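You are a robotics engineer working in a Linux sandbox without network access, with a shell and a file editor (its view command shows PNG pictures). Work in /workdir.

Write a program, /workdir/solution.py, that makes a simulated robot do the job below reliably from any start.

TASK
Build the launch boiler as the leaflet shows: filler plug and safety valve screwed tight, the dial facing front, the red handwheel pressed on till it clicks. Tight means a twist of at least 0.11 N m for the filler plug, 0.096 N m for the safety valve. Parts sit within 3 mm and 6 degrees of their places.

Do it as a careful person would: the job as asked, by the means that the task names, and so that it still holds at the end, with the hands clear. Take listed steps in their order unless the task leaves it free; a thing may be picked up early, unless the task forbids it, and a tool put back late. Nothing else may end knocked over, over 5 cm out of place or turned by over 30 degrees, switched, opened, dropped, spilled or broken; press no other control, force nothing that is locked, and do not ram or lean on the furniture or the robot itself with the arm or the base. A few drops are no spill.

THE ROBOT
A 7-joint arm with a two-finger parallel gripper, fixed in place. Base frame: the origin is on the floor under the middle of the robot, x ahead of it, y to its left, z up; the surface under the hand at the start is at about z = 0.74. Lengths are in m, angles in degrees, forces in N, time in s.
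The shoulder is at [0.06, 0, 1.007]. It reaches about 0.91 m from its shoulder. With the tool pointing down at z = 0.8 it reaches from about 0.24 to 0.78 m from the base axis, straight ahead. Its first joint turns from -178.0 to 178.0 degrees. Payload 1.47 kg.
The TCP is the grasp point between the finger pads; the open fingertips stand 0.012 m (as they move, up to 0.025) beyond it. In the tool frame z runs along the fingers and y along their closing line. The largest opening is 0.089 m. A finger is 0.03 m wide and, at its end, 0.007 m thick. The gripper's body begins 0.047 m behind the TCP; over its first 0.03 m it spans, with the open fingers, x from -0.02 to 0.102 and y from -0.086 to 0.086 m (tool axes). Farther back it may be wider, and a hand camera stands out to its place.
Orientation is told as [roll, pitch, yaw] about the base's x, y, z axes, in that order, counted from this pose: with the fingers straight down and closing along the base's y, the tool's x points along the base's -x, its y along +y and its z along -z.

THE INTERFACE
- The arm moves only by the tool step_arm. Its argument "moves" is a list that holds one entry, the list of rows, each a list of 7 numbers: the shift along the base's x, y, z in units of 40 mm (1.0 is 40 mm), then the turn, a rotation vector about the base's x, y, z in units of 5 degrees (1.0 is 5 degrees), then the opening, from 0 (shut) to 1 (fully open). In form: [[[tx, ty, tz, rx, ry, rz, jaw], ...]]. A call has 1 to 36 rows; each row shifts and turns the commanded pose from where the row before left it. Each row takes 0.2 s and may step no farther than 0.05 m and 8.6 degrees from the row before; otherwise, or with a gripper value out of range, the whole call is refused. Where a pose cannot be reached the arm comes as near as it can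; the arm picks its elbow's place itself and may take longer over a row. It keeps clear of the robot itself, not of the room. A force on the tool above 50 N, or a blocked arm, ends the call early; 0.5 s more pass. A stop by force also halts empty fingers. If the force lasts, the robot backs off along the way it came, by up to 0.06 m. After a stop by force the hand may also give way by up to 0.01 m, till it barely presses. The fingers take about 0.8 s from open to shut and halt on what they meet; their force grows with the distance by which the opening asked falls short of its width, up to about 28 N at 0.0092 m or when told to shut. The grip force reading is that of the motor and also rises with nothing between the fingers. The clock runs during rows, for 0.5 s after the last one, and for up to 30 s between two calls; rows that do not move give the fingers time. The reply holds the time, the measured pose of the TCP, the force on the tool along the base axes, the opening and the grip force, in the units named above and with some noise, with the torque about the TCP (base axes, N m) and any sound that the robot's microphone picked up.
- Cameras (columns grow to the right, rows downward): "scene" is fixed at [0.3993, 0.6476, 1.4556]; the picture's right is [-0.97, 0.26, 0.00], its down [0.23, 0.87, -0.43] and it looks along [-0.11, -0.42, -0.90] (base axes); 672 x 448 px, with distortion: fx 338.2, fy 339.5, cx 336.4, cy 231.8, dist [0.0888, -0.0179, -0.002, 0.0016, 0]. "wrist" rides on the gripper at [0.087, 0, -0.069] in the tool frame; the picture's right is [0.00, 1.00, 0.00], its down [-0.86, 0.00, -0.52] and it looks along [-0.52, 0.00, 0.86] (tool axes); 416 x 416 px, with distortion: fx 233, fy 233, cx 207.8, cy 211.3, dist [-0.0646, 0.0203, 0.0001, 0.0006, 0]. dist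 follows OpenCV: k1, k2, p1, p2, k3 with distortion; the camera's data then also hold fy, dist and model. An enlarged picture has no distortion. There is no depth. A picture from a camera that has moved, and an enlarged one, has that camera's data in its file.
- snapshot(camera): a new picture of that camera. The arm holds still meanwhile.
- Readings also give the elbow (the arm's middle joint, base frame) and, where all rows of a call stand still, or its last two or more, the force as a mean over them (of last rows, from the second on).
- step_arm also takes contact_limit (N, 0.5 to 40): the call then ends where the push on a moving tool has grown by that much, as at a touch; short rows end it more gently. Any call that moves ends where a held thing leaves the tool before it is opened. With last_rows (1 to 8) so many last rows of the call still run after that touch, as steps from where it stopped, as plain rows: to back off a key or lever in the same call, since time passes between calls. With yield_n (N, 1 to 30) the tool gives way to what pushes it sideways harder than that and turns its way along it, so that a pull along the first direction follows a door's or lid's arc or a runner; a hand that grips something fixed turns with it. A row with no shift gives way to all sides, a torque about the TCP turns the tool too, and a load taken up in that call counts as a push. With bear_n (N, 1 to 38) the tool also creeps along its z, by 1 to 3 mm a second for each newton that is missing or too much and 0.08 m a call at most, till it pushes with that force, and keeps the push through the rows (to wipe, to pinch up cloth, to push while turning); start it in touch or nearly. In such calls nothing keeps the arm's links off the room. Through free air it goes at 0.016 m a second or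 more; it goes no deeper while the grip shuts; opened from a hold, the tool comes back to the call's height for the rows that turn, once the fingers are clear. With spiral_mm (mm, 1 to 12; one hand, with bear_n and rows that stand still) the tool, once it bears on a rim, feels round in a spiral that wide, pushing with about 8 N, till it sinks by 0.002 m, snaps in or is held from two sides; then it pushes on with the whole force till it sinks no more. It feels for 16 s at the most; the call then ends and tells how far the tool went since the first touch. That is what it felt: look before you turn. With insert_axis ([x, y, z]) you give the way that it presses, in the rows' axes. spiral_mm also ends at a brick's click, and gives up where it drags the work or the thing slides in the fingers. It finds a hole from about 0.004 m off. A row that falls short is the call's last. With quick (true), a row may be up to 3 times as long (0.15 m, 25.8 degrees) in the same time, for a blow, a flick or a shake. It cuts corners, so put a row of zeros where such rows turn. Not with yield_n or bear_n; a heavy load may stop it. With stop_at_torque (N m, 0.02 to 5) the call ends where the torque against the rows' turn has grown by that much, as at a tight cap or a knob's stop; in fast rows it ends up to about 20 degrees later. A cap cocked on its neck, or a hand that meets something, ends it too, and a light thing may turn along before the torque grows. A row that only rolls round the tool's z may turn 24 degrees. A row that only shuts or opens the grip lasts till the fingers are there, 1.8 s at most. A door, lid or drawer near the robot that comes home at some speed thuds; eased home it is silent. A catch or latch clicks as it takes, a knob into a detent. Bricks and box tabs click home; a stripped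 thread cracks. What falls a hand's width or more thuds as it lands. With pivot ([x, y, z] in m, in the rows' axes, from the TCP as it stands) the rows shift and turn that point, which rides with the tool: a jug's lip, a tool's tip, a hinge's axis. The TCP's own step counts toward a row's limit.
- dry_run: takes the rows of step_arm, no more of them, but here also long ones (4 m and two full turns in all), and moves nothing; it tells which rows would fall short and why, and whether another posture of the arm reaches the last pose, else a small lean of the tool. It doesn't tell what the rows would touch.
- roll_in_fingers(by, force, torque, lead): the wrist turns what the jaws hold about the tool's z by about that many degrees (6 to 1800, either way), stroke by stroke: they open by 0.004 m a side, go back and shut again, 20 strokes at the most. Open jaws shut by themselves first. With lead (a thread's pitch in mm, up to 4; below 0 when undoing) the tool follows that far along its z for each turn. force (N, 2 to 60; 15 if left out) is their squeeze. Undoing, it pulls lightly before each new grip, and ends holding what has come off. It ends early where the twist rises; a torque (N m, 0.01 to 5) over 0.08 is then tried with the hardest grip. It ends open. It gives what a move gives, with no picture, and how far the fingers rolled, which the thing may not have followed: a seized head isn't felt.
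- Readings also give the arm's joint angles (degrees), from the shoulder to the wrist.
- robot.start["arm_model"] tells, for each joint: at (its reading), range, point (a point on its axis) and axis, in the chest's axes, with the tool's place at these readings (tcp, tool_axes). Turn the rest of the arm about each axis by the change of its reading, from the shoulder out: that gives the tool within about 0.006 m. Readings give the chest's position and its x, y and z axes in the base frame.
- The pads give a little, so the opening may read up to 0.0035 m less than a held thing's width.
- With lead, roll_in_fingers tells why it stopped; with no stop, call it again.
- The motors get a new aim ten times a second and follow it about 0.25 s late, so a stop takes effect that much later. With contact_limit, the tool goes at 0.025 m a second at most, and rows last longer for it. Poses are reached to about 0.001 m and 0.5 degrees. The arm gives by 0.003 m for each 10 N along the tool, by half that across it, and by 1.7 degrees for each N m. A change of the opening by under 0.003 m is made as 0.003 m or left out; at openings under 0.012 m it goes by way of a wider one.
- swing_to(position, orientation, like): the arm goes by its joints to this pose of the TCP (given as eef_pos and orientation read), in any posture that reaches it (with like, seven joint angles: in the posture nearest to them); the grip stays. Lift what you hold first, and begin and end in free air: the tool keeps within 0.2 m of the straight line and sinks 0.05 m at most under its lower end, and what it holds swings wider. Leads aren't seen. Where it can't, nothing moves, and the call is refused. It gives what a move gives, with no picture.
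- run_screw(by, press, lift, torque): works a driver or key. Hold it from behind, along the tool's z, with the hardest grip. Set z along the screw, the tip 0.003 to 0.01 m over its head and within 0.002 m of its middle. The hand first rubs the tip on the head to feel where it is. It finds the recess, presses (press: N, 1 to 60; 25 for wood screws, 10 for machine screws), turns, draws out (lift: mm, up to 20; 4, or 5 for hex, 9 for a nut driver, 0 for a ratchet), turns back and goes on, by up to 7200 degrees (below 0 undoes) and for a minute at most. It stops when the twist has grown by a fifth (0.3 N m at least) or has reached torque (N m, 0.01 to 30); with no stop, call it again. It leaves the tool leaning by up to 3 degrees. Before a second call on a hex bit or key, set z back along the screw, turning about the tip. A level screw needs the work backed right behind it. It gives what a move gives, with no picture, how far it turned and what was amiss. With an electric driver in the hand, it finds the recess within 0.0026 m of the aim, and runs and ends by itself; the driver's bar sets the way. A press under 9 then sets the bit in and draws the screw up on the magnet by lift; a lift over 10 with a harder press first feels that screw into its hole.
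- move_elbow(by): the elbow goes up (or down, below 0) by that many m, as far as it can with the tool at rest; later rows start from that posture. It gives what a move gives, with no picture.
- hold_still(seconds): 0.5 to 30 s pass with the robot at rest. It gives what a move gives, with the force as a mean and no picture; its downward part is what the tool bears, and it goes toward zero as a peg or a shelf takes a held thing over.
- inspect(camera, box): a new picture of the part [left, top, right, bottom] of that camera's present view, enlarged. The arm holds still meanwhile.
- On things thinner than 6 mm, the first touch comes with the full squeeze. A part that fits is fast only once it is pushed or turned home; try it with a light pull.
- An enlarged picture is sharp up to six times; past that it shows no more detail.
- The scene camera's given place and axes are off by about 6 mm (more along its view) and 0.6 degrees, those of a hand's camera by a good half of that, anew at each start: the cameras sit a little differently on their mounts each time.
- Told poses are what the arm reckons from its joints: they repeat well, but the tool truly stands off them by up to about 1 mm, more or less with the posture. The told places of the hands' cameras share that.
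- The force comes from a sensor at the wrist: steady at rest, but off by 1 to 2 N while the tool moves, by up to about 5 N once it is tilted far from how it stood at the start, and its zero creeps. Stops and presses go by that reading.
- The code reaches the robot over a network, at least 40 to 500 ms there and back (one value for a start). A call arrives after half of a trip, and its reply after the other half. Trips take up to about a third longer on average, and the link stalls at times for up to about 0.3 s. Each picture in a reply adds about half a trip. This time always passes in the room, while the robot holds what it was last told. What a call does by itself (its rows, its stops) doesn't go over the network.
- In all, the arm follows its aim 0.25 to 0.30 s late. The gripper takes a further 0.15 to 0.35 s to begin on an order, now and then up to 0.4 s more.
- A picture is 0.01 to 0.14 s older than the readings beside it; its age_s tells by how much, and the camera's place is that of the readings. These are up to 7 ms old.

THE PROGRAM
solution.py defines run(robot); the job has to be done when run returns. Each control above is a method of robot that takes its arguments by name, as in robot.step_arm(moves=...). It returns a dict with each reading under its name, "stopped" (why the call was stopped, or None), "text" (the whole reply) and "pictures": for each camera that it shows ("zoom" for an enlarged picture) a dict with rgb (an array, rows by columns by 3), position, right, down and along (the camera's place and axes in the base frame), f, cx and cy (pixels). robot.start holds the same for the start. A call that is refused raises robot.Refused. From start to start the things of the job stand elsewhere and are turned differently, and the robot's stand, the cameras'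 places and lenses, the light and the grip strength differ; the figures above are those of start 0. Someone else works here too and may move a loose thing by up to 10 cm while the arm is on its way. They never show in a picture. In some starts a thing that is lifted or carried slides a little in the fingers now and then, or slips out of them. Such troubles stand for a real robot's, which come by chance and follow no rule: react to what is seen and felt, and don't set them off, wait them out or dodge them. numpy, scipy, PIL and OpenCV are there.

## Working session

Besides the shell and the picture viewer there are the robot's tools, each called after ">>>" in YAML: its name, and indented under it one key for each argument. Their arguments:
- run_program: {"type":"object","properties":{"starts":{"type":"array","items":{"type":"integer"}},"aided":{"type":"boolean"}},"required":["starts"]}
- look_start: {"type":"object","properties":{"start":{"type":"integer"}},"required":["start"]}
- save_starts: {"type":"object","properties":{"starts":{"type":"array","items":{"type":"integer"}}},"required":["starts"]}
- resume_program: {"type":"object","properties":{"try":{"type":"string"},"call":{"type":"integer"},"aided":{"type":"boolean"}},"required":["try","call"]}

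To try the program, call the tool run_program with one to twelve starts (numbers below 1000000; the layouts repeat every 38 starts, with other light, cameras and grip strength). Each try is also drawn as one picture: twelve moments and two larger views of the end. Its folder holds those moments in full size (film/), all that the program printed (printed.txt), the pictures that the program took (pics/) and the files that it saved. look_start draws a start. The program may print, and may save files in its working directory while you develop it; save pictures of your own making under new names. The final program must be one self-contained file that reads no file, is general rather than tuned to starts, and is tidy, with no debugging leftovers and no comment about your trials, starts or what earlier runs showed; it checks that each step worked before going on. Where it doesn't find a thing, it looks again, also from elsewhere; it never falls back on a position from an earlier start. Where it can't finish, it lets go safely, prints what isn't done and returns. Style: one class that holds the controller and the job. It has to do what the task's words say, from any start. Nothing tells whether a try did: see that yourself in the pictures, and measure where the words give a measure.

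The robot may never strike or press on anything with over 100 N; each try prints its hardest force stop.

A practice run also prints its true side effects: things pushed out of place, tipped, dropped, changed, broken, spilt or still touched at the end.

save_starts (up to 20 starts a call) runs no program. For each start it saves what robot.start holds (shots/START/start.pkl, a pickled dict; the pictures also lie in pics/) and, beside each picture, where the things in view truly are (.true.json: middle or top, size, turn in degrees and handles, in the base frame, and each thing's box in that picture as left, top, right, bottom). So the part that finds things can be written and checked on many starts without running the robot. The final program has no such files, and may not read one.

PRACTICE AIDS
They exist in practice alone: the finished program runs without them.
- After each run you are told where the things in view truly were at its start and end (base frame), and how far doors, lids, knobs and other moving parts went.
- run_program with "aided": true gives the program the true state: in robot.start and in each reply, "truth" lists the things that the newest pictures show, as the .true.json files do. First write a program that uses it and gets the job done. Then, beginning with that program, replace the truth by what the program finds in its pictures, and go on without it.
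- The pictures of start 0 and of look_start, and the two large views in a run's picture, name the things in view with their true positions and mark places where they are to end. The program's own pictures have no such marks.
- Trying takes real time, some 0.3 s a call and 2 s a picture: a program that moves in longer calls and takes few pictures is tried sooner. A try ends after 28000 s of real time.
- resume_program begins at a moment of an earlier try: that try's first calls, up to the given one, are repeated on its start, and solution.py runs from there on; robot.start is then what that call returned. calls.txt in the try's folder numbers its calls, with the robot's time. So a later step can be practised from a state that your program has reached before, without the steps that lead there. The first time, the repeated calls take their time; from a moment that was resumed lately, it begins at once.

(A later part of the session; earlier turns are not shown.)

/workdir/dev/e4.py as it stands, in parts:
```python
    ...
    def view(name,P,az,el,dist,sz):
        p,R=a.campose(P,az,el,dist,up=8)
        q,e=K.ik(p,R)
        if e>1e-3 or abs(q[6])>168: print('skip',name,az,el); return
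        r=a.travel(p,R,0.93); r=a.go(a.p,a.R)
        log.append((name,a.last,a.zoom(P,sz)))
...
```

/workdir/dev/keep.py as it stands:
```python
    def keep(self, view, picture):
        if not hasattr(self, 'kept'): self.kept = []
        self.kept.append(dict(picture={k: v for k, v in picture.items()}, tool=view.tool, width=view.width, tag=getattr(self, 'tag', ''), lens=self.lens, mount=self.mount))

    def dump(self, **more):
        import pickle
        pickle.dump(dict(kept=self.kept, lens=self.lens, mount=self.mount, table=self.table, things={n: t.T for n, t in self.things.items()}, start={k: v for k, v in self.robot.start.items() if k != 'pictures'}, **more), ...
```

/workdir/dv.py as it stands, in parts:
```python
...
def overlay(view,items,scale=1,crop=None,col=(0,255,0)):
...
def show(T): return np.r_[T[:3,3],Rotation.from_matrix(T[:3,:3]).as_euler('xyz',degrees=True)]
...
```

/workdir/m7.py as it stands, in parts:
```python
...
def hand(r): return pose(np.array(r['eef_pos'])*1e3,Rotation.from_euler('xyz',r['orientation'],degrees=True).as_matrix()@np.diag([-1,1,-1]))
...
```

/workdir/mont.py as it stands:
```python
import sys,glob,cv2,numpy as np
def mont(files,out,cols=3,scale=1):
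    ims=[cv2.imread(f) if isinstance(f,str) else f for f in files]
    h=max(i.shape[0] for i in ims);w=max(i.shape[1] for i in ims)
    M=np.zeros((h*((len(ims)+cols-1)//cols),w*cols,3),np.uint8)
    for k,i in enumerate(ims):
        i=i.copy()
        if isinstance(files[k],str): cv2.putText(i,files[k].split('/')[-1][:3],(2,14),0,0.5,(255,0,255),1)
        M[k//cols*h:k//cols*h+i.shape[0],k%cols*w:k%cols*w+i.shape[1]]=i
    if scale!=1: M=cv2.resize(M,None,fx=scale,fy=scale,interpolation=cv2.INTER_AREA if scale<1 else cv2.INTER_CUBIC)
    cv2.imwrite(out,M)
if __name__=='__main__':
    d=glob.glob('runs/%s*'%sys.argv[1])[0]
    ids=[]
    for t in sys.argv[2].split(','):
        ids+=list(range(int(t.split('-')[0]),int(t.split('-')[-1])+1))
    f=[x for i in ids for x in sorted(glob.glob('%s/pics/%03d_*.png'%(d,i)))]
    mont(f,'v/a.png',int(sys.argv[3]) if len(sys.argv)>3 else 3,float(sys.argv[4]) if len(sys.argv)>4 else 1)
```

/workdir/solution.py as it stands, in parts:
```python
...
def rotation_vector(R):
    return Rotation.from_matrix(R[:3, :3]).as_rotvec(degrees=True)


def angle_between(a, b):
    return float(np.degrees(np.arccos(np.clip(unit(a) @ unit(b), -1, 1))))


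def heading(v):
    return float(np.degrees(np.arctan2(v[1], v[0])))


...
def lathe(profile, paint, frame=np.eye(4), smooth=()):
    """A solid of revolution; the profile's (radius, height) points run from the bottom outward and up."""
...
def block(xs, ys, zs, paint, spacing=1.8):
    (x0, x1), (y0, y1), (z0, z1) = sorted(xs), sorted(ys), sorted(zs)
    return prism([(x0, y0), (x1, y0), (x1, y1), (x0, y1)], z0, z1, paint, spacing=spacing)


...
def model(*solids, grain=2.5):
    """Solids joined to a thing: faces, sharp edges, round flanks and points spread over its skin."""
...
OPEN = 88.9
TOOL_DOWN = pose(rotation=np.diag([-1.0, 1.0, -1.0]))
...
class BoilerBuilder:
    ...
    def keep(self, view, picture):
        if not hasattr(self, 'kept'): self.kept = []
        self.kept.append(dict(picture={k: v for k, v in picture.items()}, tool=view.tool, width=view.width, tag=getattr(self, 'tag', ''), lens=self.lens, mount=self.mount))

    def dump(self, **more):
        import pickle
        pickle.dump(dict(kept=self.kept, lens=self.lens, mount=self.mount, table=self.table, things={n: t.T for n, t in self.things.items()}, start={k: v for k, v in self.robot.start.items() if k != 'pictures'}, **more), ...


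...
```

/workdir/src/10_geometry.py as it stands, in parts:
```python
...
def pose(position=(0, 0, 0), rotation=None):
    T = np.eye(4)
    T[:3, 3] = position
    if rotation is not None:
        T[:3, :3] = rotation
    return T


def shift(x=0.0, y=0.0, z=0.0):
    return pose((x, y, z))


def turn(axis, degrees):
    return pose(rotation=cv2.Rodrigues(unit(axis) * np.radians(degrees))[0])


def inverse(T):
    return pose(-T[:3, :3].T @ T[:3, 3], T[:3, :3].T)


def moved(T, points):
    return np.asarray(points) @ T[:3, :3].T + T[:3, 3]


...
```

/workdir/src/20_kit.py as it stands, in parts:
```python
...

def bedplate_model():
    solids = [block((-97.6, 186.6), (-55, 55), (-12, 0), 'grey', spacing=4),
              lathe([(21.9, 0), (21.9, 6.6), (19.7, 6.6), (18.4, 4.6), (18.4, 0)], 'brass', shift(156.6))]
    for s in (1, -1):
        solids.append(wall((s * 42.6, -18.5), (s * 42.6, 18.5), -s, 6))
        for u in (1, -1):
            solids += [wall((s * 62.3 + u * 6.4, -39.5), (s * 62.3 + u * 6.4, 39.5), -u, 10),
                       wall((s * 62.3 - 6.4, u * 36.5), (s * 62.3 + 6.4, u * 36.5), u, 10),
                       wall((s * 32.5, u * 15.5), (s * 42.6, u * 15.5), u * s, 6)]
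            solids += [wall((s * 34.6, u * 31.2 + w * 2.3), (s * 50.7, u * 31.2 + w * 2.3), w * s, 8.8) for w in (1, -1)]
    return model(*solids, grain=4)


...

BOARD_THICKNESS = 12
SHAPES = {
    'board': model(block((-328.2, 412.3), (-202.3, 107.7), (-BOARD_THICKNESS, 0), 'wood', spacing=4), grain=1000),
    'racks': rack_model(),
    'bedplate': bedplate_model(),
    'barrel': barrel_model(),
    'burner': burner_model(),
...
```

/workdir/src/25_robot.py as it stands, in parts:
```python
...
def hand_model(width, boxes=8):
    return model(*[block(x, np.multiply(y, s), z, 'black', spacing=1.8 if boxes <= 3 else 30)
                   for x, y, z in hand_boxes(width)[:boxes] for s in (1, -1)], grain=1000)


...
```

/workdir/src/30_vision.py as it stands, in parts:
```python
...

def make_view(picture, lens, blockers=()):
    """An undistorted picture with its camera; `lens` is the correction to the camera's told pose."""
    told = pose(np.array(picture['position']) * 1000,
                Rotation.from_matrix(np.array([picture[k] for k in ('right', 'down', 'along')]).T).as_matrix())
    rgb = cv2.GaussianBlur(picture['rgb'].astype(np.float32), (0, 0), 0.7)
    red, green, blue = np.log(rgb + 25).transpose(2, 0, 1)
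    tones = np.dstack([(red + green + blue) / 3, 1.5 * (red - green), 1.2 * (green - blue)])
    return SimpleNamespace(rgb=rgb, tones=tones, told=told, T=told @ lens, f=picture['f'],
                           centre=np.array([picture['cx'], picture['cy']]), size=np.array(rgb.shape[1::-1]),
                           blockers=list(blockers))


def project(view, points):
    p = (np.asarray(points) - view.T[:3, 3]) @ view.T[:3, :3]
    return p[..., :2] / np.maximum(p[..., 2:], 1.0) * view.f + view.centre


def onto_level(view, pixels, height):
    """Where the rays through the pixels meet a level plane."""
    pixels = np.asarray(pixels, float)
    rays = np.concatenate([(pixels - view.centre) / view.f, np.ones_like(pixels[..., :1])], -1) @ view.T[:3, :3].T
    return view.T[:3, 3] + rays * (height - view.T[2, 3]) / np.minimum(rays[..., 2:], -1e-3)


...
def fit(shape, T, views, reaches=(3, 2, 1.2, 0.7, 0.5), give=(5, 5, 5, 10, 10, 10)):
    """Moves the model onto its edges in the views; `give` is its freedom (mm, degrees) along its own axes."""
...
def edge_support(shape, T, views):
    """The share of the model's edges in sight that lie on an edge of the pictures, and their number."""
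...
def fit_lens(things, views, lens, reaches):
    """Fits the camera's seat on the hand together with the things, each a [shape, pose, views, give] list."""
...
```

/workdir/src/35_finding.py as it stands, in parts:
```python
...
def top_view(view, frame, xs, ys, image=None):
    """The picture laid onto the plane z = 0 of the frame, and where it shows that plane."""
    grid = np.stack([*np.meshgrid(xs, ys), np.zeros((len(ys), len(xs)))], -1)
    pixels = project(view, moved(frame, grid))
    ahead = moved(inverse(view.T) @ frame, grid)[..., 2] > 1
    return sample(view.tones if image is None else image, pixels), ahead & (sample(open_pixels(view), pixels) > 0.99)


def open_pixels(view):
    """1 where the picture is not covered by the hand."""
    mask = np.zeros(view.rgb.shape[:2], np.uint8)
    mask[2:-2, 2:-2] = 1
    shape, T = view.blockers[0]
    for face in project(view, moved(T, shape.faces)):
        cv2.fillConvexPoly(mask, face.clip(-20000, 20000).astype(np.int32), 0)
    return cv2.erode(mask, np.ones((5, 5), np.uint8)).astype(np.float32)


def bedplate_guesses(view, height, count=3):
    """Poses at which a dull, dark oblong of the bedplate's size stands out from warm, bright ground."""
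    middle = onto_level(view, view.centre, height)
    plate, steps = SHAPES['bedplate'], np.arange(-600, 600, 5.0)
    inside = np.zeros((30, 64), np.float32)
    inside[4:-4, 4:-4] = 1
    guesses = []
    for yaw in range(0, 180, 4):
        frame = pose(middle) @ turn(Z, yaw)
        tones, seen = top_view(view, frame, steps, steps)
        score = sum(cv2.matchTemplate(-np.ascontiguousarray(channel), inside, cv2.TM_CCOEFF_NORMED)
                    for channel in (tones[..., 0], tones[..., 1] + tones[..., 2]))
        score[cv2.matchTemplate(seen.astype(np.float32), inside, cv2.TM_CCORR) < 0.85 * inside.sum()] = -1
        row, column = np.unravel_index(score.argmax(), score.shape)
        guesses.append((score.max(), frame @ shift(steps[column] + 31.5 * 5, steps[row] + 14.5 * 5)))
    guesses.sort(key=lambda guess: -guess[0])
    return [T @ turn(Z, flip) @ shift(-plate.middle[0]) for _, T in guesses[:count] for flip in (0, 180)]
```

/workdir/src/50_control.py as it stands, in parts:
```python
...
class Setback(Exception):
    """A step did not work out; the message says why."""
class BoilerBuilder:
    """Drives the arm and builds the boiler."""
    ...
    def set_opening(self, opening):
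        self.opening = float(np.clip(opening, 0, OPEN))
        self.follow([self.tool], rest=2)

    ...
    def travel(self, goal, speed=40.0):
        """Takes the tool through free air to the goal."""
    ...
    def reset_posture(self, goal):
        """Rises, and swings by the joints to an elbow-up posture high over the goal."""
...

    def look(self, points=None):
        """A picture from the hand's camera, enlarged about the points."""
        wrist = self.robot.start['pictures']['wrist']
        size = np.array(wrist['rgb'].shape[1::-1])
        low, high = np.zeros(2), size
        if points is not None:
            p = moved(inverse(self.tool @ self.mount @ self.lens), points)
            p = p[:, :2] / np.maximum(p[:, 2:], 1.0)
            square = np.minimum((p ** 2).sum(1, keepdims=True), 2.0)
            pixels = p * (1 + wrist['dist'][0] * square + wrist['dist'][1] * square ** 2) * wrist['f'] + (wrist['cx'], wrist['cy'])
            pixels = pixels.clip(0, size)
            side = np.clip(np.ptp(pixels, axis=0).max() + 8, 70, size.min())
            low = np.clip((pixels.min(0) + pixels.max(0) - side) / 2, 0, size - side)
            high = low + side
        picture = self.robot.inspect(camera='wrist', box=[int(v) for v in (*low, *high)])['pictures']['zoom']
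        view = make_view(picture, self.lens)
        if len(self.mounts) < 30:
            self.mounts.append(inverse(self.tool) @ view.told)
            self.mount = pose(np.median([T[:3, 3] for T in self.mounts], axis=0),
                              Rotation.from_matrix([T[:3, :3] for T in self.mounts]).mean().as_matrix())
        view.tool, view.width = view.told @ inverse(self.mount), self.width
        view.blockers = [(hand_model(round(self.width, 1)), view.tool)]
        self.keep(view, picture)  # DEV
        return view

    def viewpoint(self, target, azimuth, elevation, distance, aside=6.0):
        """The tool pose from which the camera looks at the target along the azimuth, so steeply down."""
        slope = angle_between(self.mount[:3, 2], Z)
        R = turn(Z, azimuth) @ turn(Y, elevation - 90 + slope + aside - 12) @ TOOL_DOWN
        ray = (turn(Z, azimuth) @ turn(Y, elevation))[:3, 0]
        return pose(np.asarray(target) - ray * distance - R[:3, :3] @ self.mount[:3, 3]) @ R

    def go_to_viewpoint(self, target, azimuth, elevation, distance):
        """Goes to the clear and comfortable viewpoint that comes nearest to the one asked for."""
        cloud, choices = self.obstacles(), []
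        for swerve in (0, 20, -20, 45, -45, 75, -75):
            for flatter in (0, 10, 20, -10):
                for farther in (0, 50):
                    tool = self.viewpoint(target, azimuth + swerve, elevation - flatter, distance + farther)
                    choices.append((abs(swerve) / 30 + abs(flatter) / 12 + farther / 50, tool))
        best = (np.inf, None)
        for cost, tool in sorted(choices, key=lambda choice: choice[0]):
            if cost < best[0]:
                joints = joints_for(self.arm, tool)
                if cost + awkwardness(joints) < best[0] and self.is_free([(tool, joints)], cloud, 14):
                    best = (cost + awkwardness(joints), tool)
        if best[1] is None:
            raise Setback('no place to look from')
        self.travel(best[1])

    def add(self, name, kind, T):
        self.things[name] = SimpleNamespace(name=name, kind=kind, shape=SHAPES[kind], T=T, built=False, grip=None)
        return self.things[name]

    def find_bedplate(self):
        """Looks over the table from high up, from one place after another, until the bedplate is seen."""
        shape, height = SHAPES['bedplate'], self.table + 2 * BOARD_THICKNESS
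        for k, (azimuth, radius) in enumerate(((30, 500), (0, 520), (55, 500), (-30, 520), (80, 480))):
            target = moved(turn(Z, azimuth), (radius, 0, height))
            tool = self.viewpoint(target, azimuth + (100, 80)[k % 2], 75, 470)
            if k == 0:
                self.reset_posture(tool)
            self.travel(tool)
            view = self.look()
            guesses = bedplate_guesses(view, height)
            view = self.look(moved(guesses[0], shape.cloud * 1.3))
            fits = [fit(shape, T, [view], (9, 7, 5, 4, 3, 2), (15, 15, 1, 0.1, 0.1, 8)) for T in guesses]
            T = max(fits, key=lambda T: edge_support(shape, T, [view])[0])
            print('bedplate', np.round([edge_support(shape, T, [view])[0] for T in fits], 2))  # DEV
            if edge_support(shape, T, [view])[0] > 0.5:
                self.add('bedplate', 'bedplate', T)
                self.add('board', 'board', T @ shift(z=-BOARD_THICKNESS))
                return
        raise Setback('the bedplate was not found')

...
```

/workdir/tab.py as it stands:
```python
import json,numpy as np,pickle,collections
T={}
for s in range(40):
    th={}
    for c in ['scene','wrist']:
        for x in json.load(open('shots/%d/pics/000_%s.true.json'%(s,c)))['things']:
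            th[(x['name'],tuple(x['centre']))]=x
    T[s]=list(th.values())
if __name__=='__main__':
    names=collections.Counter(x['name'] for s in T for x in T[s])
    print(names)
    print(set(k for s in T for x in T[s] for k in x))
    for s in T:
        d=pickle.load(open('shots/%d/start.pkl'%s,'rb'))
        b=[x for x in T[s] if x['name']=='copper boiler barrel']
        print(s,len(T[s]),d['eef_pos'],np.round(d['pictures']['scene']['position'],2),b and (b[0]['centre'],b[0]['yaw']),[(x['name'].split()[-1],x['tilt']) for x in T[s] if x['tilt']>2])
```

View /workdir/v/a.png

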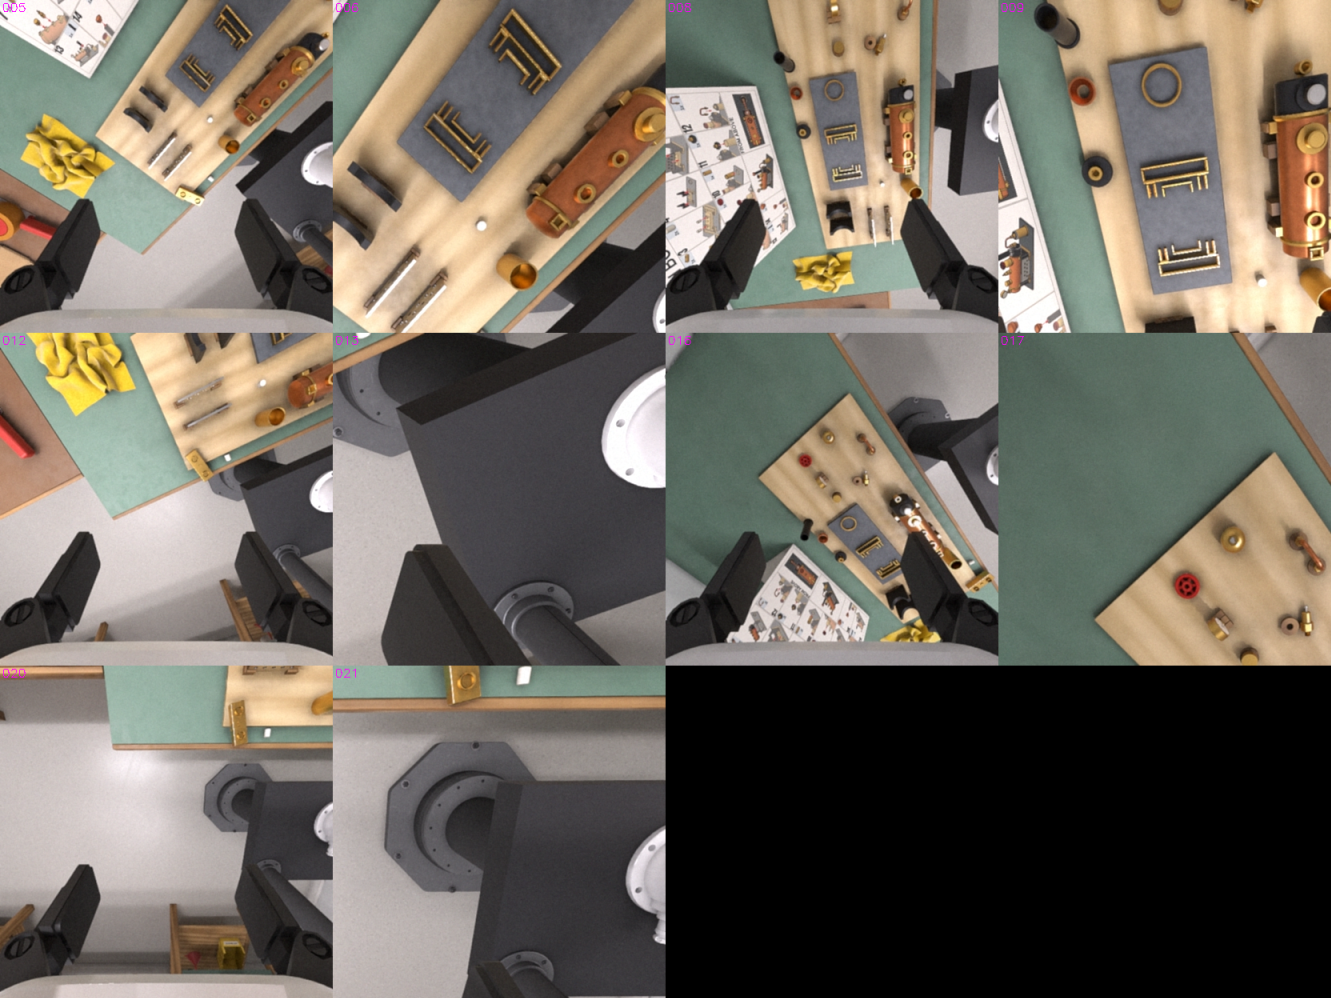

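View /workdir/start0/pics/000_scene.png

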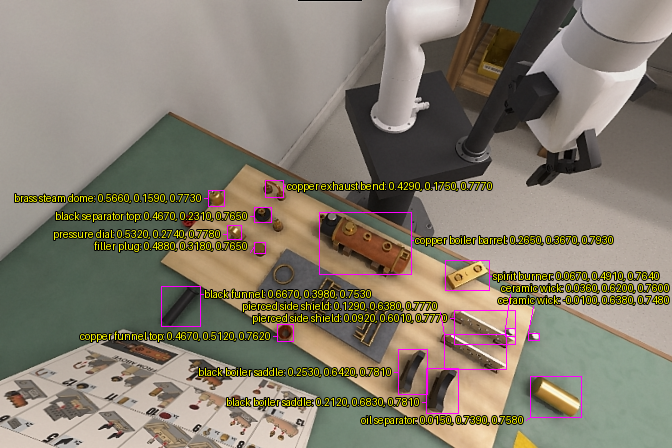

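```bash
cd /workdir && cat >> dv.py <<'E'
def load(run,lens=None):
    d=pickle.load(open(glob.glob('/workdir/runs/%s/log.pkl'%run)[0],'rb'))
    vs=[]
    for k in d['kept']:
        v=make_view(k['picture'],d['lens'] if lens is None else lens); v.tool=k['tool']; v.width=k['width']; v.tag=k['tag']
        v.blockers=[(hand_model(round(v.width,1)),v.tool)]; vs.append(v)
    return d,vs
E
cat > t1.py <<'E'
from dv import *
d,vs=load('010_start39')
ims=[]
sh=SHAPES['bedplate']
for i in (0,2,6):
    t=time.time()
    g=bedplate_guesses(vs[i],764)
    print(time.time()-t)
    for v in (vs[i],vs[i+1]):
        ims.append(overlay(v,[(sh,g[0])]))
    fits=[fit(sh,T,[vs[i+1]],(9,7,5,4,3,2),(15,15,1,.1,.1,8)) for T in g]
    s=[edge_support(sh,T,[vs[i+1]])[0] for T in fits]; print(np.round(s,2))
    ims.append(overlay(vs[i+1],[(sh,fits[np.argmax(s)])]))
mont(ims,'v/a.png',3)
E
python3 t1.py
```

```text
0.30119919776916504
[0.21 0.22 0.   0.   0.14 0.16]
0.3666341304779053
[0.22 0.47 0.22 0.47 0.13 0.26]
0.35091733932495117
[0.22 0.22 0.21 0.3  0.15 0.15]
```

View /workdir/v/a.png

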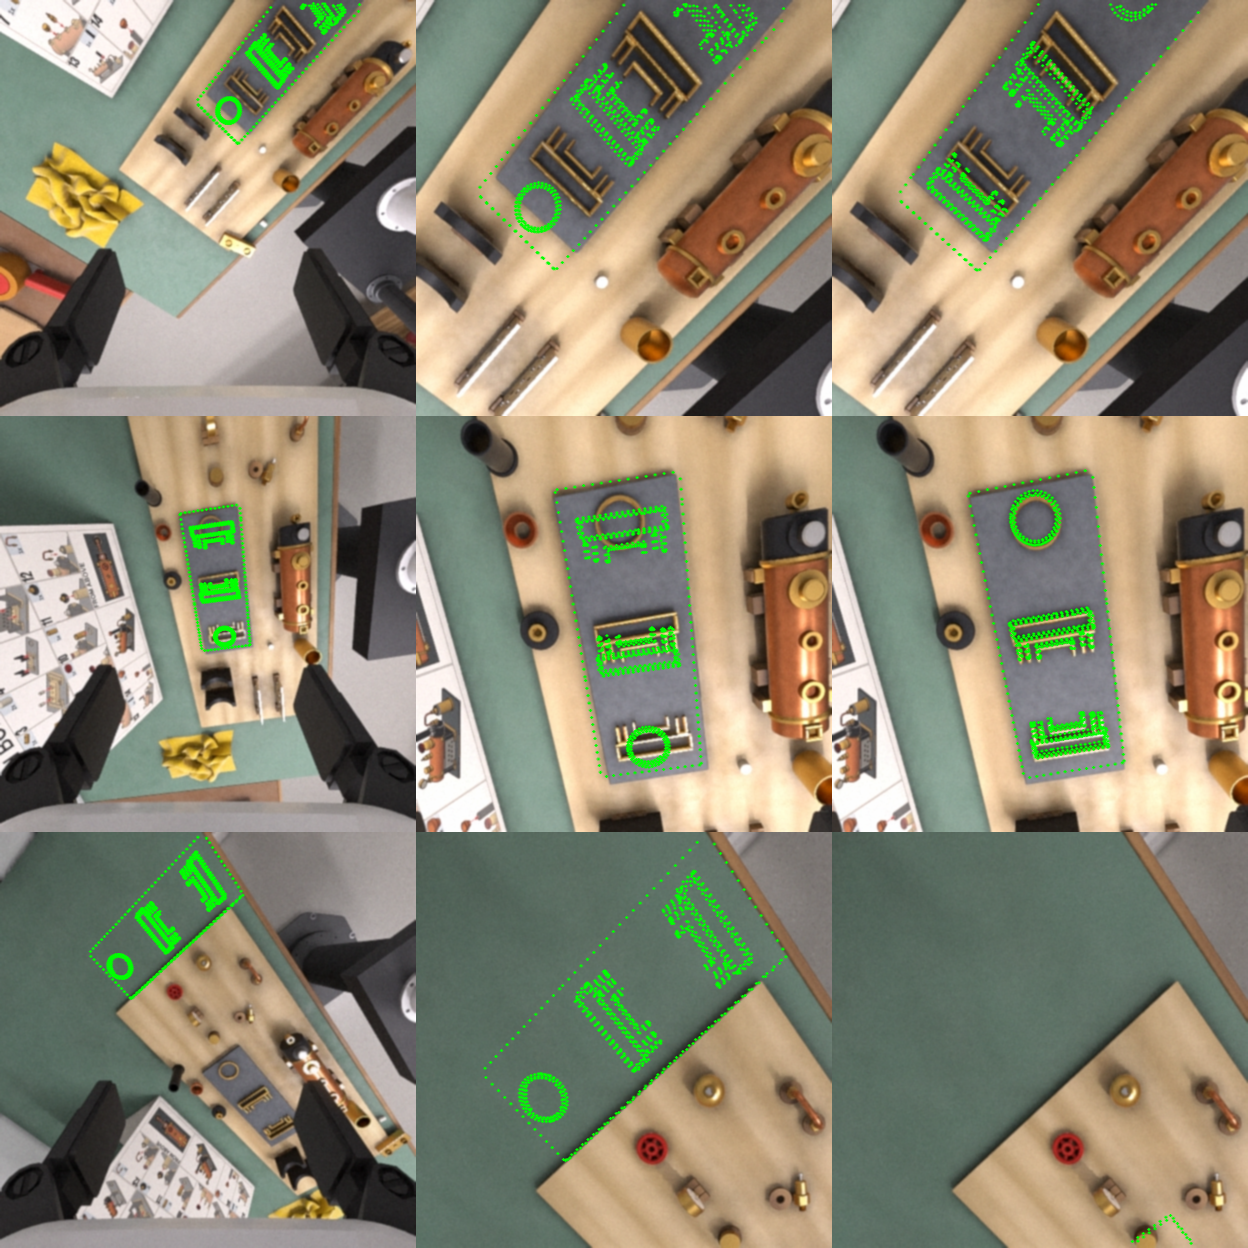

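```bash
cd /workdir && python3 - <<'E'
import re
s=open('src/35_finding.py').read()
i=s.index('def bedplate_guesses')
s=s[:i]+'''def board_guess(view, height):
    """The pose at which a bright, warm oblong with the dark bedplate on it stands out best, and how well."""
    xs, ys = np.arange(-370, 455, 6.0), np.arange(-245, 150, 6.0)
    pattern = np.zeros((len(ys), len(xs)), np.float32)
    for shape, value in ((SHAPES['board'], 1), (SHAPES['bedplate'], -0.5)):
        pattern[np.ix_((ys > shape.low[1]) & (ys < shape.high[1]), (xs > shape.low[0]) & (xs < shape.high[0]))] = value
    steps = np.arange(-840, 840, 6.0)
    best = (-1, None)
    for yaw in range(0, 360, 3):
        frame = pose((*onto_level(view, view.centre, height)[:2], height)) @ turn(Z, yaw)
        tones, seen = top_view(view, frame, steps, steps)
        wood = (np.tanh((tones[..., 1] - np.median(tones[seen, 1]) - 0.05) / 0.1) + tones[..., 0] - np.median(tones[seen, 0])) * seen
        score = cv2.matchTemplate(wood.astype(np.float32), pattern - pattern.mean(), cv2.TM_CCORR) / pattern.size
        row, column = np.unravel_index(score.argmax(), score.shape)
        if score.max() > best[0]:
            best = (score.max(), frame @ shift(steps[column] - xs[0], steps[row] - ys[0]))
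    return best
'''
s=s.replace('''    shape, T = view.blockers[0]
    for face in project(view, moved(T, shape.faces)):
        cv2.fillConvexPoly(mask, face.clip(-20000, 20000).astype(np.int32), 0)
''','''    for shape, T in view.blockers[:1]:
        for face in project(view, moved(T, shape.faces)):
            cv2.fillConvexPoly(mask, face.clip(-20000, 20000).astype(np.int32), 0)
''')
open('src/35_finding.py','w').write(s)
E
cat > t1.py <<'E'
from dv import *
from tab import T as TR
ims=[]
for s in range(40):
    st=pickle.load(open('shots/%d/start.pkl'%s,'rb')); p=dict(st['pictures']['scene'])
    K=np.array([[p['f'],0,p['cx']],[0,p.get('fy',p['f']),p['cy']],[0,0,1]]); K2=K.copy(); K2[1,1]=p['f']
    p['rgb']=cv2.undistort(p['rgb'],K,np.array(p['dist']),None,K2)
    v=make_view(p,np.eye(4)); t=time.time()
    sc,B=board_guess(v,752)
    b=[x for x in TR[s] if x['name']=='copper boiler barrel']
    e=None
    if b:
        y=-45 if abs(((b[0]['yaw']+45+90)%180)-90)<20 else -90
        Bt=pose((*np.array(b[0]['centre'][:2])*1000,752))@turn(Z,y)@shift(-44.3,146.3)
        e=show(inverse(Bt)@B)[[0,1,5]]
    print(s,round(float(sc),2),e,round(time.time()-t,1))
    ims.append(overlay(v,[(SHAPES['board'],B),(SHAPES['bedplate'],B@shift(z=12))],0.5))
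mont(ims[:20],'v/a.png',4)
E
python3 t1.py
```

```text
0 0.41 [ 6.36  4.63 -0.  ] 0.9
1 0.37 [-3.29 13.18 -0.  ] 1.0
2 0.42 [ 5.09  0.8  -0.  ] 0.9
3 0.39 [-2.61  0.01 -0.  ] 0.8
4 0.38 [-10.47  10.21  -0.  ] 0.8
5 0.28 [-10.95  -4.35  -0.  ] 1.0
6 0.42 [ 1.41  7.11 -0.  ] 1.0
7 0.38 [ 1.82  4.59 -0.  ] 1.0
8 0.39 [ 4.57  2.34 -0.  ] 1.0
9 0.42 [-1.75 -1.39 -0.  ] 1.1
10 0.39 [ 1.26 -4.87 -0.  ] 1.1
11 0.41 [ 0.67  2.26 -0.  ] 1.1
12 0.41 [ 2.5   2.76 -0.  ] 1.1
13 0.37 [ 5.59 -1.74 -0.  ] 1.1
14 0.36 [ 3.7   2.47 -0.  ] 1.0
15 0.4 [-4.15  6.52 -0.  ] 1.1
16 0.41 [11.24  3.01 -0.  ] 1.1
17 0.39 [ 7.5   2.71 -0.  ] 1.1
18 0.41 [ 6.31 10.92 -0.  ] 1.1
19 0.43 [ 2.43  4.02 -0.  ] 1.2
20 0.43 [ 4.76 -0.62 -0.  ] 1.1
21 0.37 [10.78 -3.66 -0.  ] 1.1
22 0.33 [ 5.13  0.11 -0.  ] 1.0
23 0.4 [ 6.28 -3.43 -0.  ] 1.1
24 0.38 [-2.37  4.43 -0.  ] 1.1
25 0.4 [-7.66 -7.78 -0.  ] 1.0
26 0.42 [ 6.56 11.44 -0.  ] 1.0
27 0.41 [12.24 13.91 -0.  ] 1.1
28 0.42 [ 4.93  9.58 -0.  ] 1.1
29 0.38 [-0.68 -1.54 -0.  ] 1.1
30 0.41 [ 3.55 -0.43 -0.  ] 1.0
31 0.42 [10.13 -5.54 -0.  ] 1.0
32 0.4 [-14.79   0.66  -0.  ] 1.0
33 0.41 [ 5.66 12.38 -0.  ] 1.1
34 0.4 [-0.76  2.82 -0.  ] 1.1
35 0.34 [ 5.24 22.13 -0.  ] 1.1
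36 0.36 [ 2.65 -7.61 -0.  ] 1.0
37 0.41 [ 2.35 19.99 -0.  ] 1.1
38 0.39 [ 7.47 -2.98 -0.  ] 1.0
39 0.42 [-3.6  -6.88 -0.  ] 1.1
```

```bash
cd /workdir && python3 - <<'E'
from dv import *
d,vs=load('010_start39')
for k in d['kept'][:4]:
    p=k['picture']; print({a:(np.round(b,3) if a!='rgb' else b.shape) for a,b in p.items() if not isinstance(b,str)})
E
cat runs/010_start39/calls.txt | head -30; cat runs/010_start39/pics/006_zoom.json
```

```text
{'position': array([0.51, 0.16, 1.22]), 'right': array([-0.77, -0.64, -0.  ]), 'down': array([-0.6 ,  0.71,  0.36]), 'along': array([-0.23,  0.28, -0.93]), 'f': np.float64(221.0), 'cx': np.float64(208.2), 'cy': np.float64(211.3), 'age_s': np.float64(0.127), 'rgb': (416, 416, 3)}
{'position': array([0.51, 0.16, 1.22]), 'right': array([-0.77, -0.64, -0.  ]), 'down': array([-0.6 ,  0.71,  0.36]), 'along': array([-0.23,  0.28, -0.93]), 'f': np.float64(415.3), 'cx': np.float64(83.7), 'cy': np.float64(397.3), 'age_s': np.float64(0.114), 'rgb': (416, 416, 3)}
{'position': array([ 0.5 , -0.12,  1.22]), 'right': array([-0.99,  0.17,  0.  ]), 'down': array([0.16, 0.92, 0.36]), 'along': array([ 0.06,  0.36, -0.93]), 'f': np.float64(221.0), 'cx': np.float64(208.2), 'cy': np.float64(211.3), 'age_s': np.float64(0.114), 'rgb': (416, 416, 3)}
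{'position': array([ 0.5 , -0.12,  1.22]), 'right': array([-0.99,  0.17,  0.  ]), 'down': array([0.16, 0.92, 0.36]), 'along': array([ 0.06,  0.36, -0.93]), 'f': np.float64(461.5), 'cx': np.float64(198.5), 'cy': np.float64(312.1), 'age_s': np.float64(0.118), 'rgb': (416, 416, 3)}
1 1.2 s step_arm
2 4.6 s swing_to
3 6.1 s step_arm
4 6.3 s inspect
5 6.8 s inspect
6 10.2 s step_arm
7 10.3 s inspect
8 10.9 s inspect
9 15.8 s step_arm
10 15.9 s inspect
11 16.5 s inspect
12 22.9 s step_arm
13 23.1 s inspect
14 23.6 s inspect
15 30.8 s step_arm
16 31.0 s inspect
17 31.6 s inspect
{"position": [0.5087, 0.1561, 1.2178], "right": [-0.7669, -0.6418, -0.0013], "down": [-0.599, 0.7149, 0.3606], "along": [-0.2305, 0.2773, -0.9327], "f": 415.3, "cx": 83.7, "cy": 397.3, "age_s": 0.114}
```

```bash
cd /workdir && python3 - <<'E'
s=open('src/50_control.py').read()
i=s.index('    def look(self'); j=s.index('    def viewpoint(')
s=s[:i]+'''    def look(self, points=None, tiles=1):
        """A picture from the hand's camera, enlarged about the points and put together from tiles x tiles parts."""
        wrist = self.robot.start['pictures']['wrist']
        size = np.array(wrist['rgb'].shape[1::-1])
        low, side = np.zeros(2), size.min()
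        if points is not None:
            p = moved(inverse(self.tool @ self.mount @ self.lens), points)
            p = p[:, :2] / np.maximum(p[:, 2:], 1.0)
            square = np.minimum((p ** 2).sum(1, keepdims=True), 2.0)
            pixels = p * (1 + wrist['dist'][0] * square + wrist['dist'][1] * square ** 2) * wrist['f'] + (wrist['cx'], wrist['cy'])
            pixels = pixels.clip(0, size)
            side = np.clip(np.ptp(pixels, axis=0).max() + 8, 70, size.min())
            low = np.clip((pixels.min(0) + pixels.max(0) - side) / 2, 0, size - side)
        part = side / tiles + 6 * (tiles > 1)
        corners = [low + (u, v) for v in np.linspace(0, side - part, tiles) for u in np.linspace(0, side - part, tiles)]
        picture = stitched([self.robot.inspect(camera='wrist', box=[int(v) for v in (*corner, *(corner + part))])
                            ['pictures']['zoom'] for corner in corners])
        view = make_view(picture, self.lens)
        if len(self.mounts) < 30:
            self.mounts.append(inverse(self.tool) @ view.told)
            self.mount = pose(np.median([T[:3, 3] for T in self.mounts], axis=0),
                              Rotation.from_matrix([T[:3, :3] for T in self.mounts]).mean().as_matrix())
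        view.tool, view.width = view.told @ inverse(self.mount), self.width
        view.blockers = [(hand_model(round(self.width, 1)), view.tool)]
        self.keep(view, picture)  # DEV
        return view

'''+s[j:]
s=s.replace('''    def viewpoint(self, target, azimuth, elevation, distance, aside=6.0):
        """The tool pose from which the camera looks at the target along the azimuth, so steeply down."""
        slope = angle_between(self.mount[:3, 2], Z)
        R = turn(Z, azimuth) @ turn(Y, elevation - 90 + slope + aside - 12) @ TOOL_DOWN
''','''    def viewpoint(self, target, azimuth, elevation, distance, above):
        """The tool pose from which the camera sees the target along the azimuth, so far above its picture's middle."""
        slope = angle_between(self.mount[:3, 2], Z)
        R = turn(Z, azimuth) @ turn(Y, elevation - 90 + slope + above) @ TOOL_DOWN
''')
s=s.replace('def go_to_viewpoint(self, target, azimuth, elevation, distance):','def go_to_viewpoint(self, target, azimuth, elevation, distance, above=-4.0):')
s=s.replace('elevation - flatter, distance + farther)','elevation - flatter, distance + farther, above)')
i=s.index('    def find_bedplate(self)')
s=s[:i]+'''    def board_views(self):
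        """Pictures that may show the board: the fixed camera's, then the hand's from one place after another."""
        size = self.robot.start['pictures']['scene']['rgb'].shape[1::-1]
        yield make_view(self.robot.inspect(camera='scene', box=[0, 0, *size])['pictures']['zoom'], np.eye(4))
        for azimuth in (30, 0, 60, -30):
            tool = self.viewpoint(moved(turn(Z, azimuth), (480, 0, self.table)), azimuth + 90, 70, 520, 5)
            self.reset_posture(tool)
            self.travel(tool)
            yield self.look()

    def find_bedplate(self):
        """Finds the board roughly, then the bedplate on it and how the camera sits on the hand."""
        for view in self.board_views():
            board = board_guess(view, self.table + BOARD_THICKNESS)
            self.add('board', 'board', board)
            self.add('bedplate', 'bedplate', board @ shift(z=BOARD_THICKNESS))
            self.clutter = moved(board, UNSEEN)
            try:
                if self.calibrate():
                    return
            except Setback:
                pass
        raise Setback('the bedplate was not found')

    def calibrate(self):
        """Fits the bedplate and the camera's seat to views from all round; tells whether they agree."""
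        bedplate, outline = self.things['bedplate'], SHAPES['bare bedplate']
        T, views = bedplate.T, []
        for azimuth, elevation in ((180, 80), (180, 48), (-90, 86), (0, 48), (0, 88), (-90, 64)):
            self.go_to_viewpoint(moved(T, (30, -5, 0)), heading(T[:3, 0]) + azimuth, elevation, 260 if views else 330, 0 if views else 8)
            views.append(self.look(moved(T, outline.cloud * (1.1 if views else 1.4))))
            if len(views) == 1:
                T = fit(outline, T, views, (30, 22, 15, 10, 6, 4), (25, 25, 1, 0.1, 0.1, 4))
        self.go_to_viewpoint(moved(T, (-170, -60, 0)), heading(T[:3, 0]) + 180, 60, 260)  # DEV
        finger_views = []
        for opening in (OPEN, 50, 20):
            self.set_opening(opening)
            fingers = hand_model(round(self.width, 1), 3).points
            finger_views += [self.look(moved(self.tool, fingers[fingers[:, 1] * s > 0])) for s in (1, -1)]
        self.set_opening(OPEN)
        lens = np.eye(4)
        for shape, reaches in ((outline, (14, 10, 7, 5, 3, 2)), (bedplate.shape, (2, 1.5, 1, 0.7, 0.5))):
            things = [[shape, T, views, (8, 8, 8, 1, 1, 3)]]
            lens = fit_lens(things, views, lens, reaches)
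            T = things[0][1]
        print('lens', lens[:3, 3], rotation_vector(lens), T[:3, 3], edge_support(bedplate.shape, T, views))  # DEV
        if edge_support(bedplate.shape, T, views)[0] < 0.5:
            return False
        self.lens, self.table = lens, T[2, 3] - 2 * BOARD_THICKNESS
        bedplate.T, self.things['board'].T = T, T @ shift(z=-BOARD_THICKNESS)
        return True

    def sweep(self):
        """Pictures of the whole board and the table round it, each spot from two or more sides."""
        board = self.things['board'].T
        views = []
        for xs, azimuth in (((-260, 30, 320), 180), ((320, 30, -260), 0)):
            for x in xs:
                self.go_to_viewpoint(moved(board, (x, -30, 0)), heading(board[:3, 0]) + azimuth, 68, 400, 12)
                views.append(self.look(moved(board, [(x + dx, y, 0) for dx in (-175, 175) for y in (-250, 200)]), 2))
        return views
'''
open('src/50_control.py','w').write(s)
s=open('src/30_vision.py').read()
s=s.replace('''def make_view(''','''def stitched(tiles):
    """Enlarged pictures from one place, joined into one."""
    f = tiles[0]['f']
    spans = [((np.array([(0, 0), t['rgb'].shape[1::-1]]) - (t['cx'], t['cy'])) * f / t['f']) for t in tiles]
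    low, high = np.min(spans, axis=(0, 1)), np.max(spans, axis=(0, 1))
    rgb = np.zeros((*np.round(high - low).astype(int)[::-1], 3), np.uint8)
    for tile, span in zip(tiles, spans):
        cv2.warpAffine(tile['rgb'], np.c_[np.eye(2) * f / tile['f'], span[0] - low], rgb.shape[1::-1], rgb,
                       cv2.INTER_LINEAR, cv2.BORDER_TRANSPARENT)
    return {**tiles[0], 'rgb': rgb, 'cx': -low[0], 'cy': -low[1]}


def make_view(''')
open('src/30_vision.py','w').write(s)
s=open('src/35_finding.py').read()
s=s.replace('''bedplate on it stands out best, and how well."""''','''bedplate on it stands out best."""''').replace('    return best\n','    return best[1]\n')
open('src/35_finding.py','w').write(s)
s=open('src/20_kit.py').read()
s=s.replace('''def bedplate_model():
    solids = [block((-97.6, 186.6), (-55, 55), (-12, 0), 'grey', spacing=4),
              lathe(''','''def bedplate_model():
    solids = [SLAB, lathe(''')
s=s.replace('''BOARD_THICKNESS = 12
''','''BOARD_THICKNESS = 12
SLAB = block((-97.6, 186.6), (-55, 55), (-12, 0), 'grey', spacing=4)
# Until the table has been looked over, the arm stays clear of this cover over the parts and the leaflet.
UNSEEN = np.array([(x, y, max(95, 2.5 * (y - 140))) for x in range(-420, 480, 15) for y in range(-250, 270, 8)], float)
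''')
s=s.replace("""    'bedplate': bedplate_model(),""","""    'bare bedplate': model(SLAB, grain=20),
    'bedplate': bedplate_model(),""")
open('src/20_kit.py','w').write(s)
E
cat > dev/run_survey.py <<'E'


def run(robot):
    b = BoilerBuilder(robot)
    try:
        b.tag = 'cal'; b.find_bedplate()
        b.tag = 'sweep'; b.sweep()
    finally:
        b.dump()
E
cat src/*.py dev/keep.py dev/run_survey.py > solution.py && python3 -c "import solution"
```

```text
(no output)
```

>>> run_program:
  starts: [5,31]

```text
start 5: the program ran to its end; ended at 123 s after 82 calls; force stops 0; side effects: none; picture: runs/011_start5/film.png
truly, at the start (base frame, m): spirit burner middle [0.063, 0.645, 0.76], turned -114.0 degrees; ceramic wick middle [0.313, 0.764, 0.748], turned 75.0 degrees; black boiler saddle middle [0.324, 0.642, 0.781], turned -45.0 degrees; pierced side shield middle [0.163, 0.601, 0.777], turned -45.0 degrees; ceramic wick middle [0.126, 0.542, 0.76], turned -134.0 degrees; black boiler saddle middle [0.283, 0.683, 0.781], turned -45.0 degrees; pierced side shield middle [0.199, 0.638, 0.777], turned -45.0 degrees; copper boiler barrel middle [0.335, 0.367, 0.793], turned -45.0 degrees; brass steam dome middle [0.564, 0.22, 0.773], turned 125.0 degrees; pressure dial middle [0.603, 0.274, 0.778], turned -45.0 degrees; black funnel middle [0.618, 0.362, 0.792], turned -90.0 degrees; copper funnel top middle [0.715, 0.415, 0.75], turned -5.0 degrees; oil separator middle [0.205, 0.75, 0.783], turned -74.0 degrees; black separator top middle [0.585, 0.491, 0.759], turned -124.0 degrees; copper exhaust bend middle [0.5, 0.175, 0.777], turned -45.0 degrees; filler plug middle [0.526, 0.299, 0.763], turned 120.0 degrees
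truly, at the end (base frame, m): spirit burner middle [0.063, 0.645, 0.76], turned -114.0 degrees; ceramic wick middle [0.313, 0.764, 0.748], turned 75.0 degrees; black boiler saddle middle [0.324, 0.642, 0.781], turned -45.0 degrees; pierced side shield middle [0.163, 0.601, 0.777], turned -45.0 degrees; ceramic wick middle [0.126, 0.542, 0.76], turned -134.0 degrees; black boiler saddle middle [0.283, 0.683, 0.781], turned -45.0 degrees; pierced side shield middle [0.199, 0.638, 0.777], turned -45.0 degrees; copper boiler barrel middle [0.335, 0.367, 0.793], turned -45.0 degrees; brass steam dome middle [0.564, 0.22, 0.773], turned 125.0 degrees; pressure dial middle [0.603, 0.274, 0.778], turned -45.0 degrees; black funnel middle [0.618, 0.362, 0.792], turned -90.0 degrees; copper funnel top middle [0.715, 0.415, 0.75], turned -5.0 degrees; oil separator middle [0.205, 0.75, 0.783], turned -74.0 degrees; black separator top middle [0.585, 0.491, 0.759], turned -124.0 degrees; copper exhaust bend middle [0.5, 0.175, 0.777], turned -45.0 degrees; filler plug middle [0.526, 0.299, 0.763], turned 120.0 degrees
lens [ 4.06444642 -2.10014743  6.46943605] [-0.25208711  0.10184582  0.11710267] [403.48116367 505.48949984 763.84920026] (np.float32(0.35187313), 4771)
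lens [ 4.32454138 -1.39113709  6.87458643] [-0.04056271  0.03069931  0.25509509] [407.33856818 501.79963009 764.26211819] (np.float32(0.5797547), 4741)

start 31: the program crashed; ended at 217 s after 133 calls; force stops 0; side effects: none; picture: runs/011_start31/film.png
truly, at the start (base frame, m): spirit burner middle [0.393, 0.263, 0.764], turned -154.0 degrees; ceramic wick middle [0.482, 0.213, 0.76], turned 60.0 degrees; black boiler saddle middle [0.633, 0.275, 0.781], turned -90.0 degrees; pierced side shield middle [0.49, 0.36, 0.777], turned -90.0 degrees; ceramic wick middle [0.706, 0.449, 0.748], turned 41.0 degrees; black boiler saddle middle [0.633, 0.333, 0.781], turned -90.0 degrees; pierced side shield middle [0.542, 0.36, 0.777], turned -90.0 degrees; copper boiler barrel middle [0.447, 0.073, 0.793], turned -90.0 degrees; brass steam dome middle [0.746, -0.242, 0.754], turned -83.0 degrees; pressure dial middle [0.57, -0.183, 0.778], turned -90.0 degrees; black funnel middle [0.752, -0.183, 0.753], turned 84.0 degrees; copper funnel top middle [0.681, 0.059, 0.762], turned -14.0 degrees; oil separator middle [0.412, 0.497, 0.758], turned 180.0 degrees; black separator top middle [0.379, -0.081, 0.759], turned -107.0 degrees; copper exhaust bend middle [0.427, -0.18, 0.777], turned -90.0 degrees; filler plug middle [0.57, -0.12, 0.765], turned -90.0 degrees
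truly, at the end (base frame, m): spirit burner middle [0.393, 0.263, 0.764], turned -154.0 degrees; ceramic wick middle [0.482, 0.213, 0.76], turned 60.0 degrees; black boiler saddle middle [0.633, 0.275, 0.781], turned -90.0 degrees; pierced side shield middle [0.49, 0.36, 0.777], turned -90.0 degrees; ceramic wick middle [0.706, 0.449, 0.748], turned 41.0 degrees; black boiler saddle middle [0.633, 0.333, 0.781], turned -90.0 degrees; pierced side shield middle [0.542, 0.36, 0.777], turned -90.0 degrees; copper boiler barrel middle [0.447, 0.073, 0.793], turned -90.0 degrees; brass steam dome middle [0.746, -0.242, 0.754], turned -83.0 degrees; pressure dial middle [0.57, -0.183, 0.778], turned -90.0 degrees; black funnel middle [0.752, -0.183, 0.753], turned 84.0 degrees; copper funnel top middle [0.681, 0.059, 0.762], turned -14.0 degrees; oil separator middle [0.412, 0.497, 0.758], turned 180.0 degrees; black separator top middle [0.379, -0.081, 0.759], turned -107.0 degrees; copper exhaust bend middle [0.427, -0.18, 0.777], turned -90.0 degrees; filler plug middle [0.57, -0.12, 0.765], turned -90.0 degrees
lens [ 0.46986685 -3.12952209 -0.94050124] [ 0.27768706  0.17357129 -0.05014826] [593.83154415  96.93906358 758.95263717] (np.float32(0.22279201), 4788)
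lens [ 0.13705855 -1.56657096 -2.71417691] [0.5588502  0.24706768 0.19059572] [593.6353666  119.49785427 760.3193002 ] (np.float32(0.3915806), 4780)
lens [ 0.53017632 -1.55207111 -1.89118885] [0.58228267 0.14049707 0.00598897] [593.43728887 119.43695626 760.41451646] (np.float32(0.41177452), 4754)
lens [ 1.23897434 -0.25485252 -2.37123578] [ 0.82748702  0.01180021 -0.10377591] [593.33712973 119.21854452 761.1775106 ] (np.float32(0.4172876), 4771)
lens [ 0.95752421  1.97346181 -2.49664589] [ 1.30028889  0.07987163 -0.02014611] [593.40593938 119.13274129 761.16158025] (np.float32(0.40313616), 4778)
Traceback (most recent call last):
  File "solution.py", line 907, in run
    b.tag = 'cal'; b.find_bedplate()
                   ~~~~~~~~~~~~~~~^^
  File "solution.py", line 855, in find_bedplate
    raise Setback('the bedplate was not found')
<run_path>.Setback: the bedplate was not found
```

```bash
cd /workdir && cat > t1.py <<'E'
from dv import *
d,vs=load('011_start31',np.eye(4))
sh=SHAPES['bedplate']; o=SHAPES['bare bedplate']
views=vs[13:19]
T=d['things']['bedplate']; T=pose((593.5,119.4,764))@turn(Z,-90)
things=[[o,T,views,(8,8,8,1,1,3)]]
lens=fit_lens(things,views,np.eye(4),(14,10,7,5,3,2)); print(show(lens),show(things[0][1]))
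T=things[0][1]
mont([overlay(v,[(o,T)]) for v in views]+[overlay(v,[(o,T)]) for v in vs[:3]],'v/a.png',3)
E
python3 t1.py
```

```text
[ 0.22  0.81 -2.11  1.09  0.22  0.11] [593.49 118.82 760.12  -0.58  -0.16 -89.83]
```

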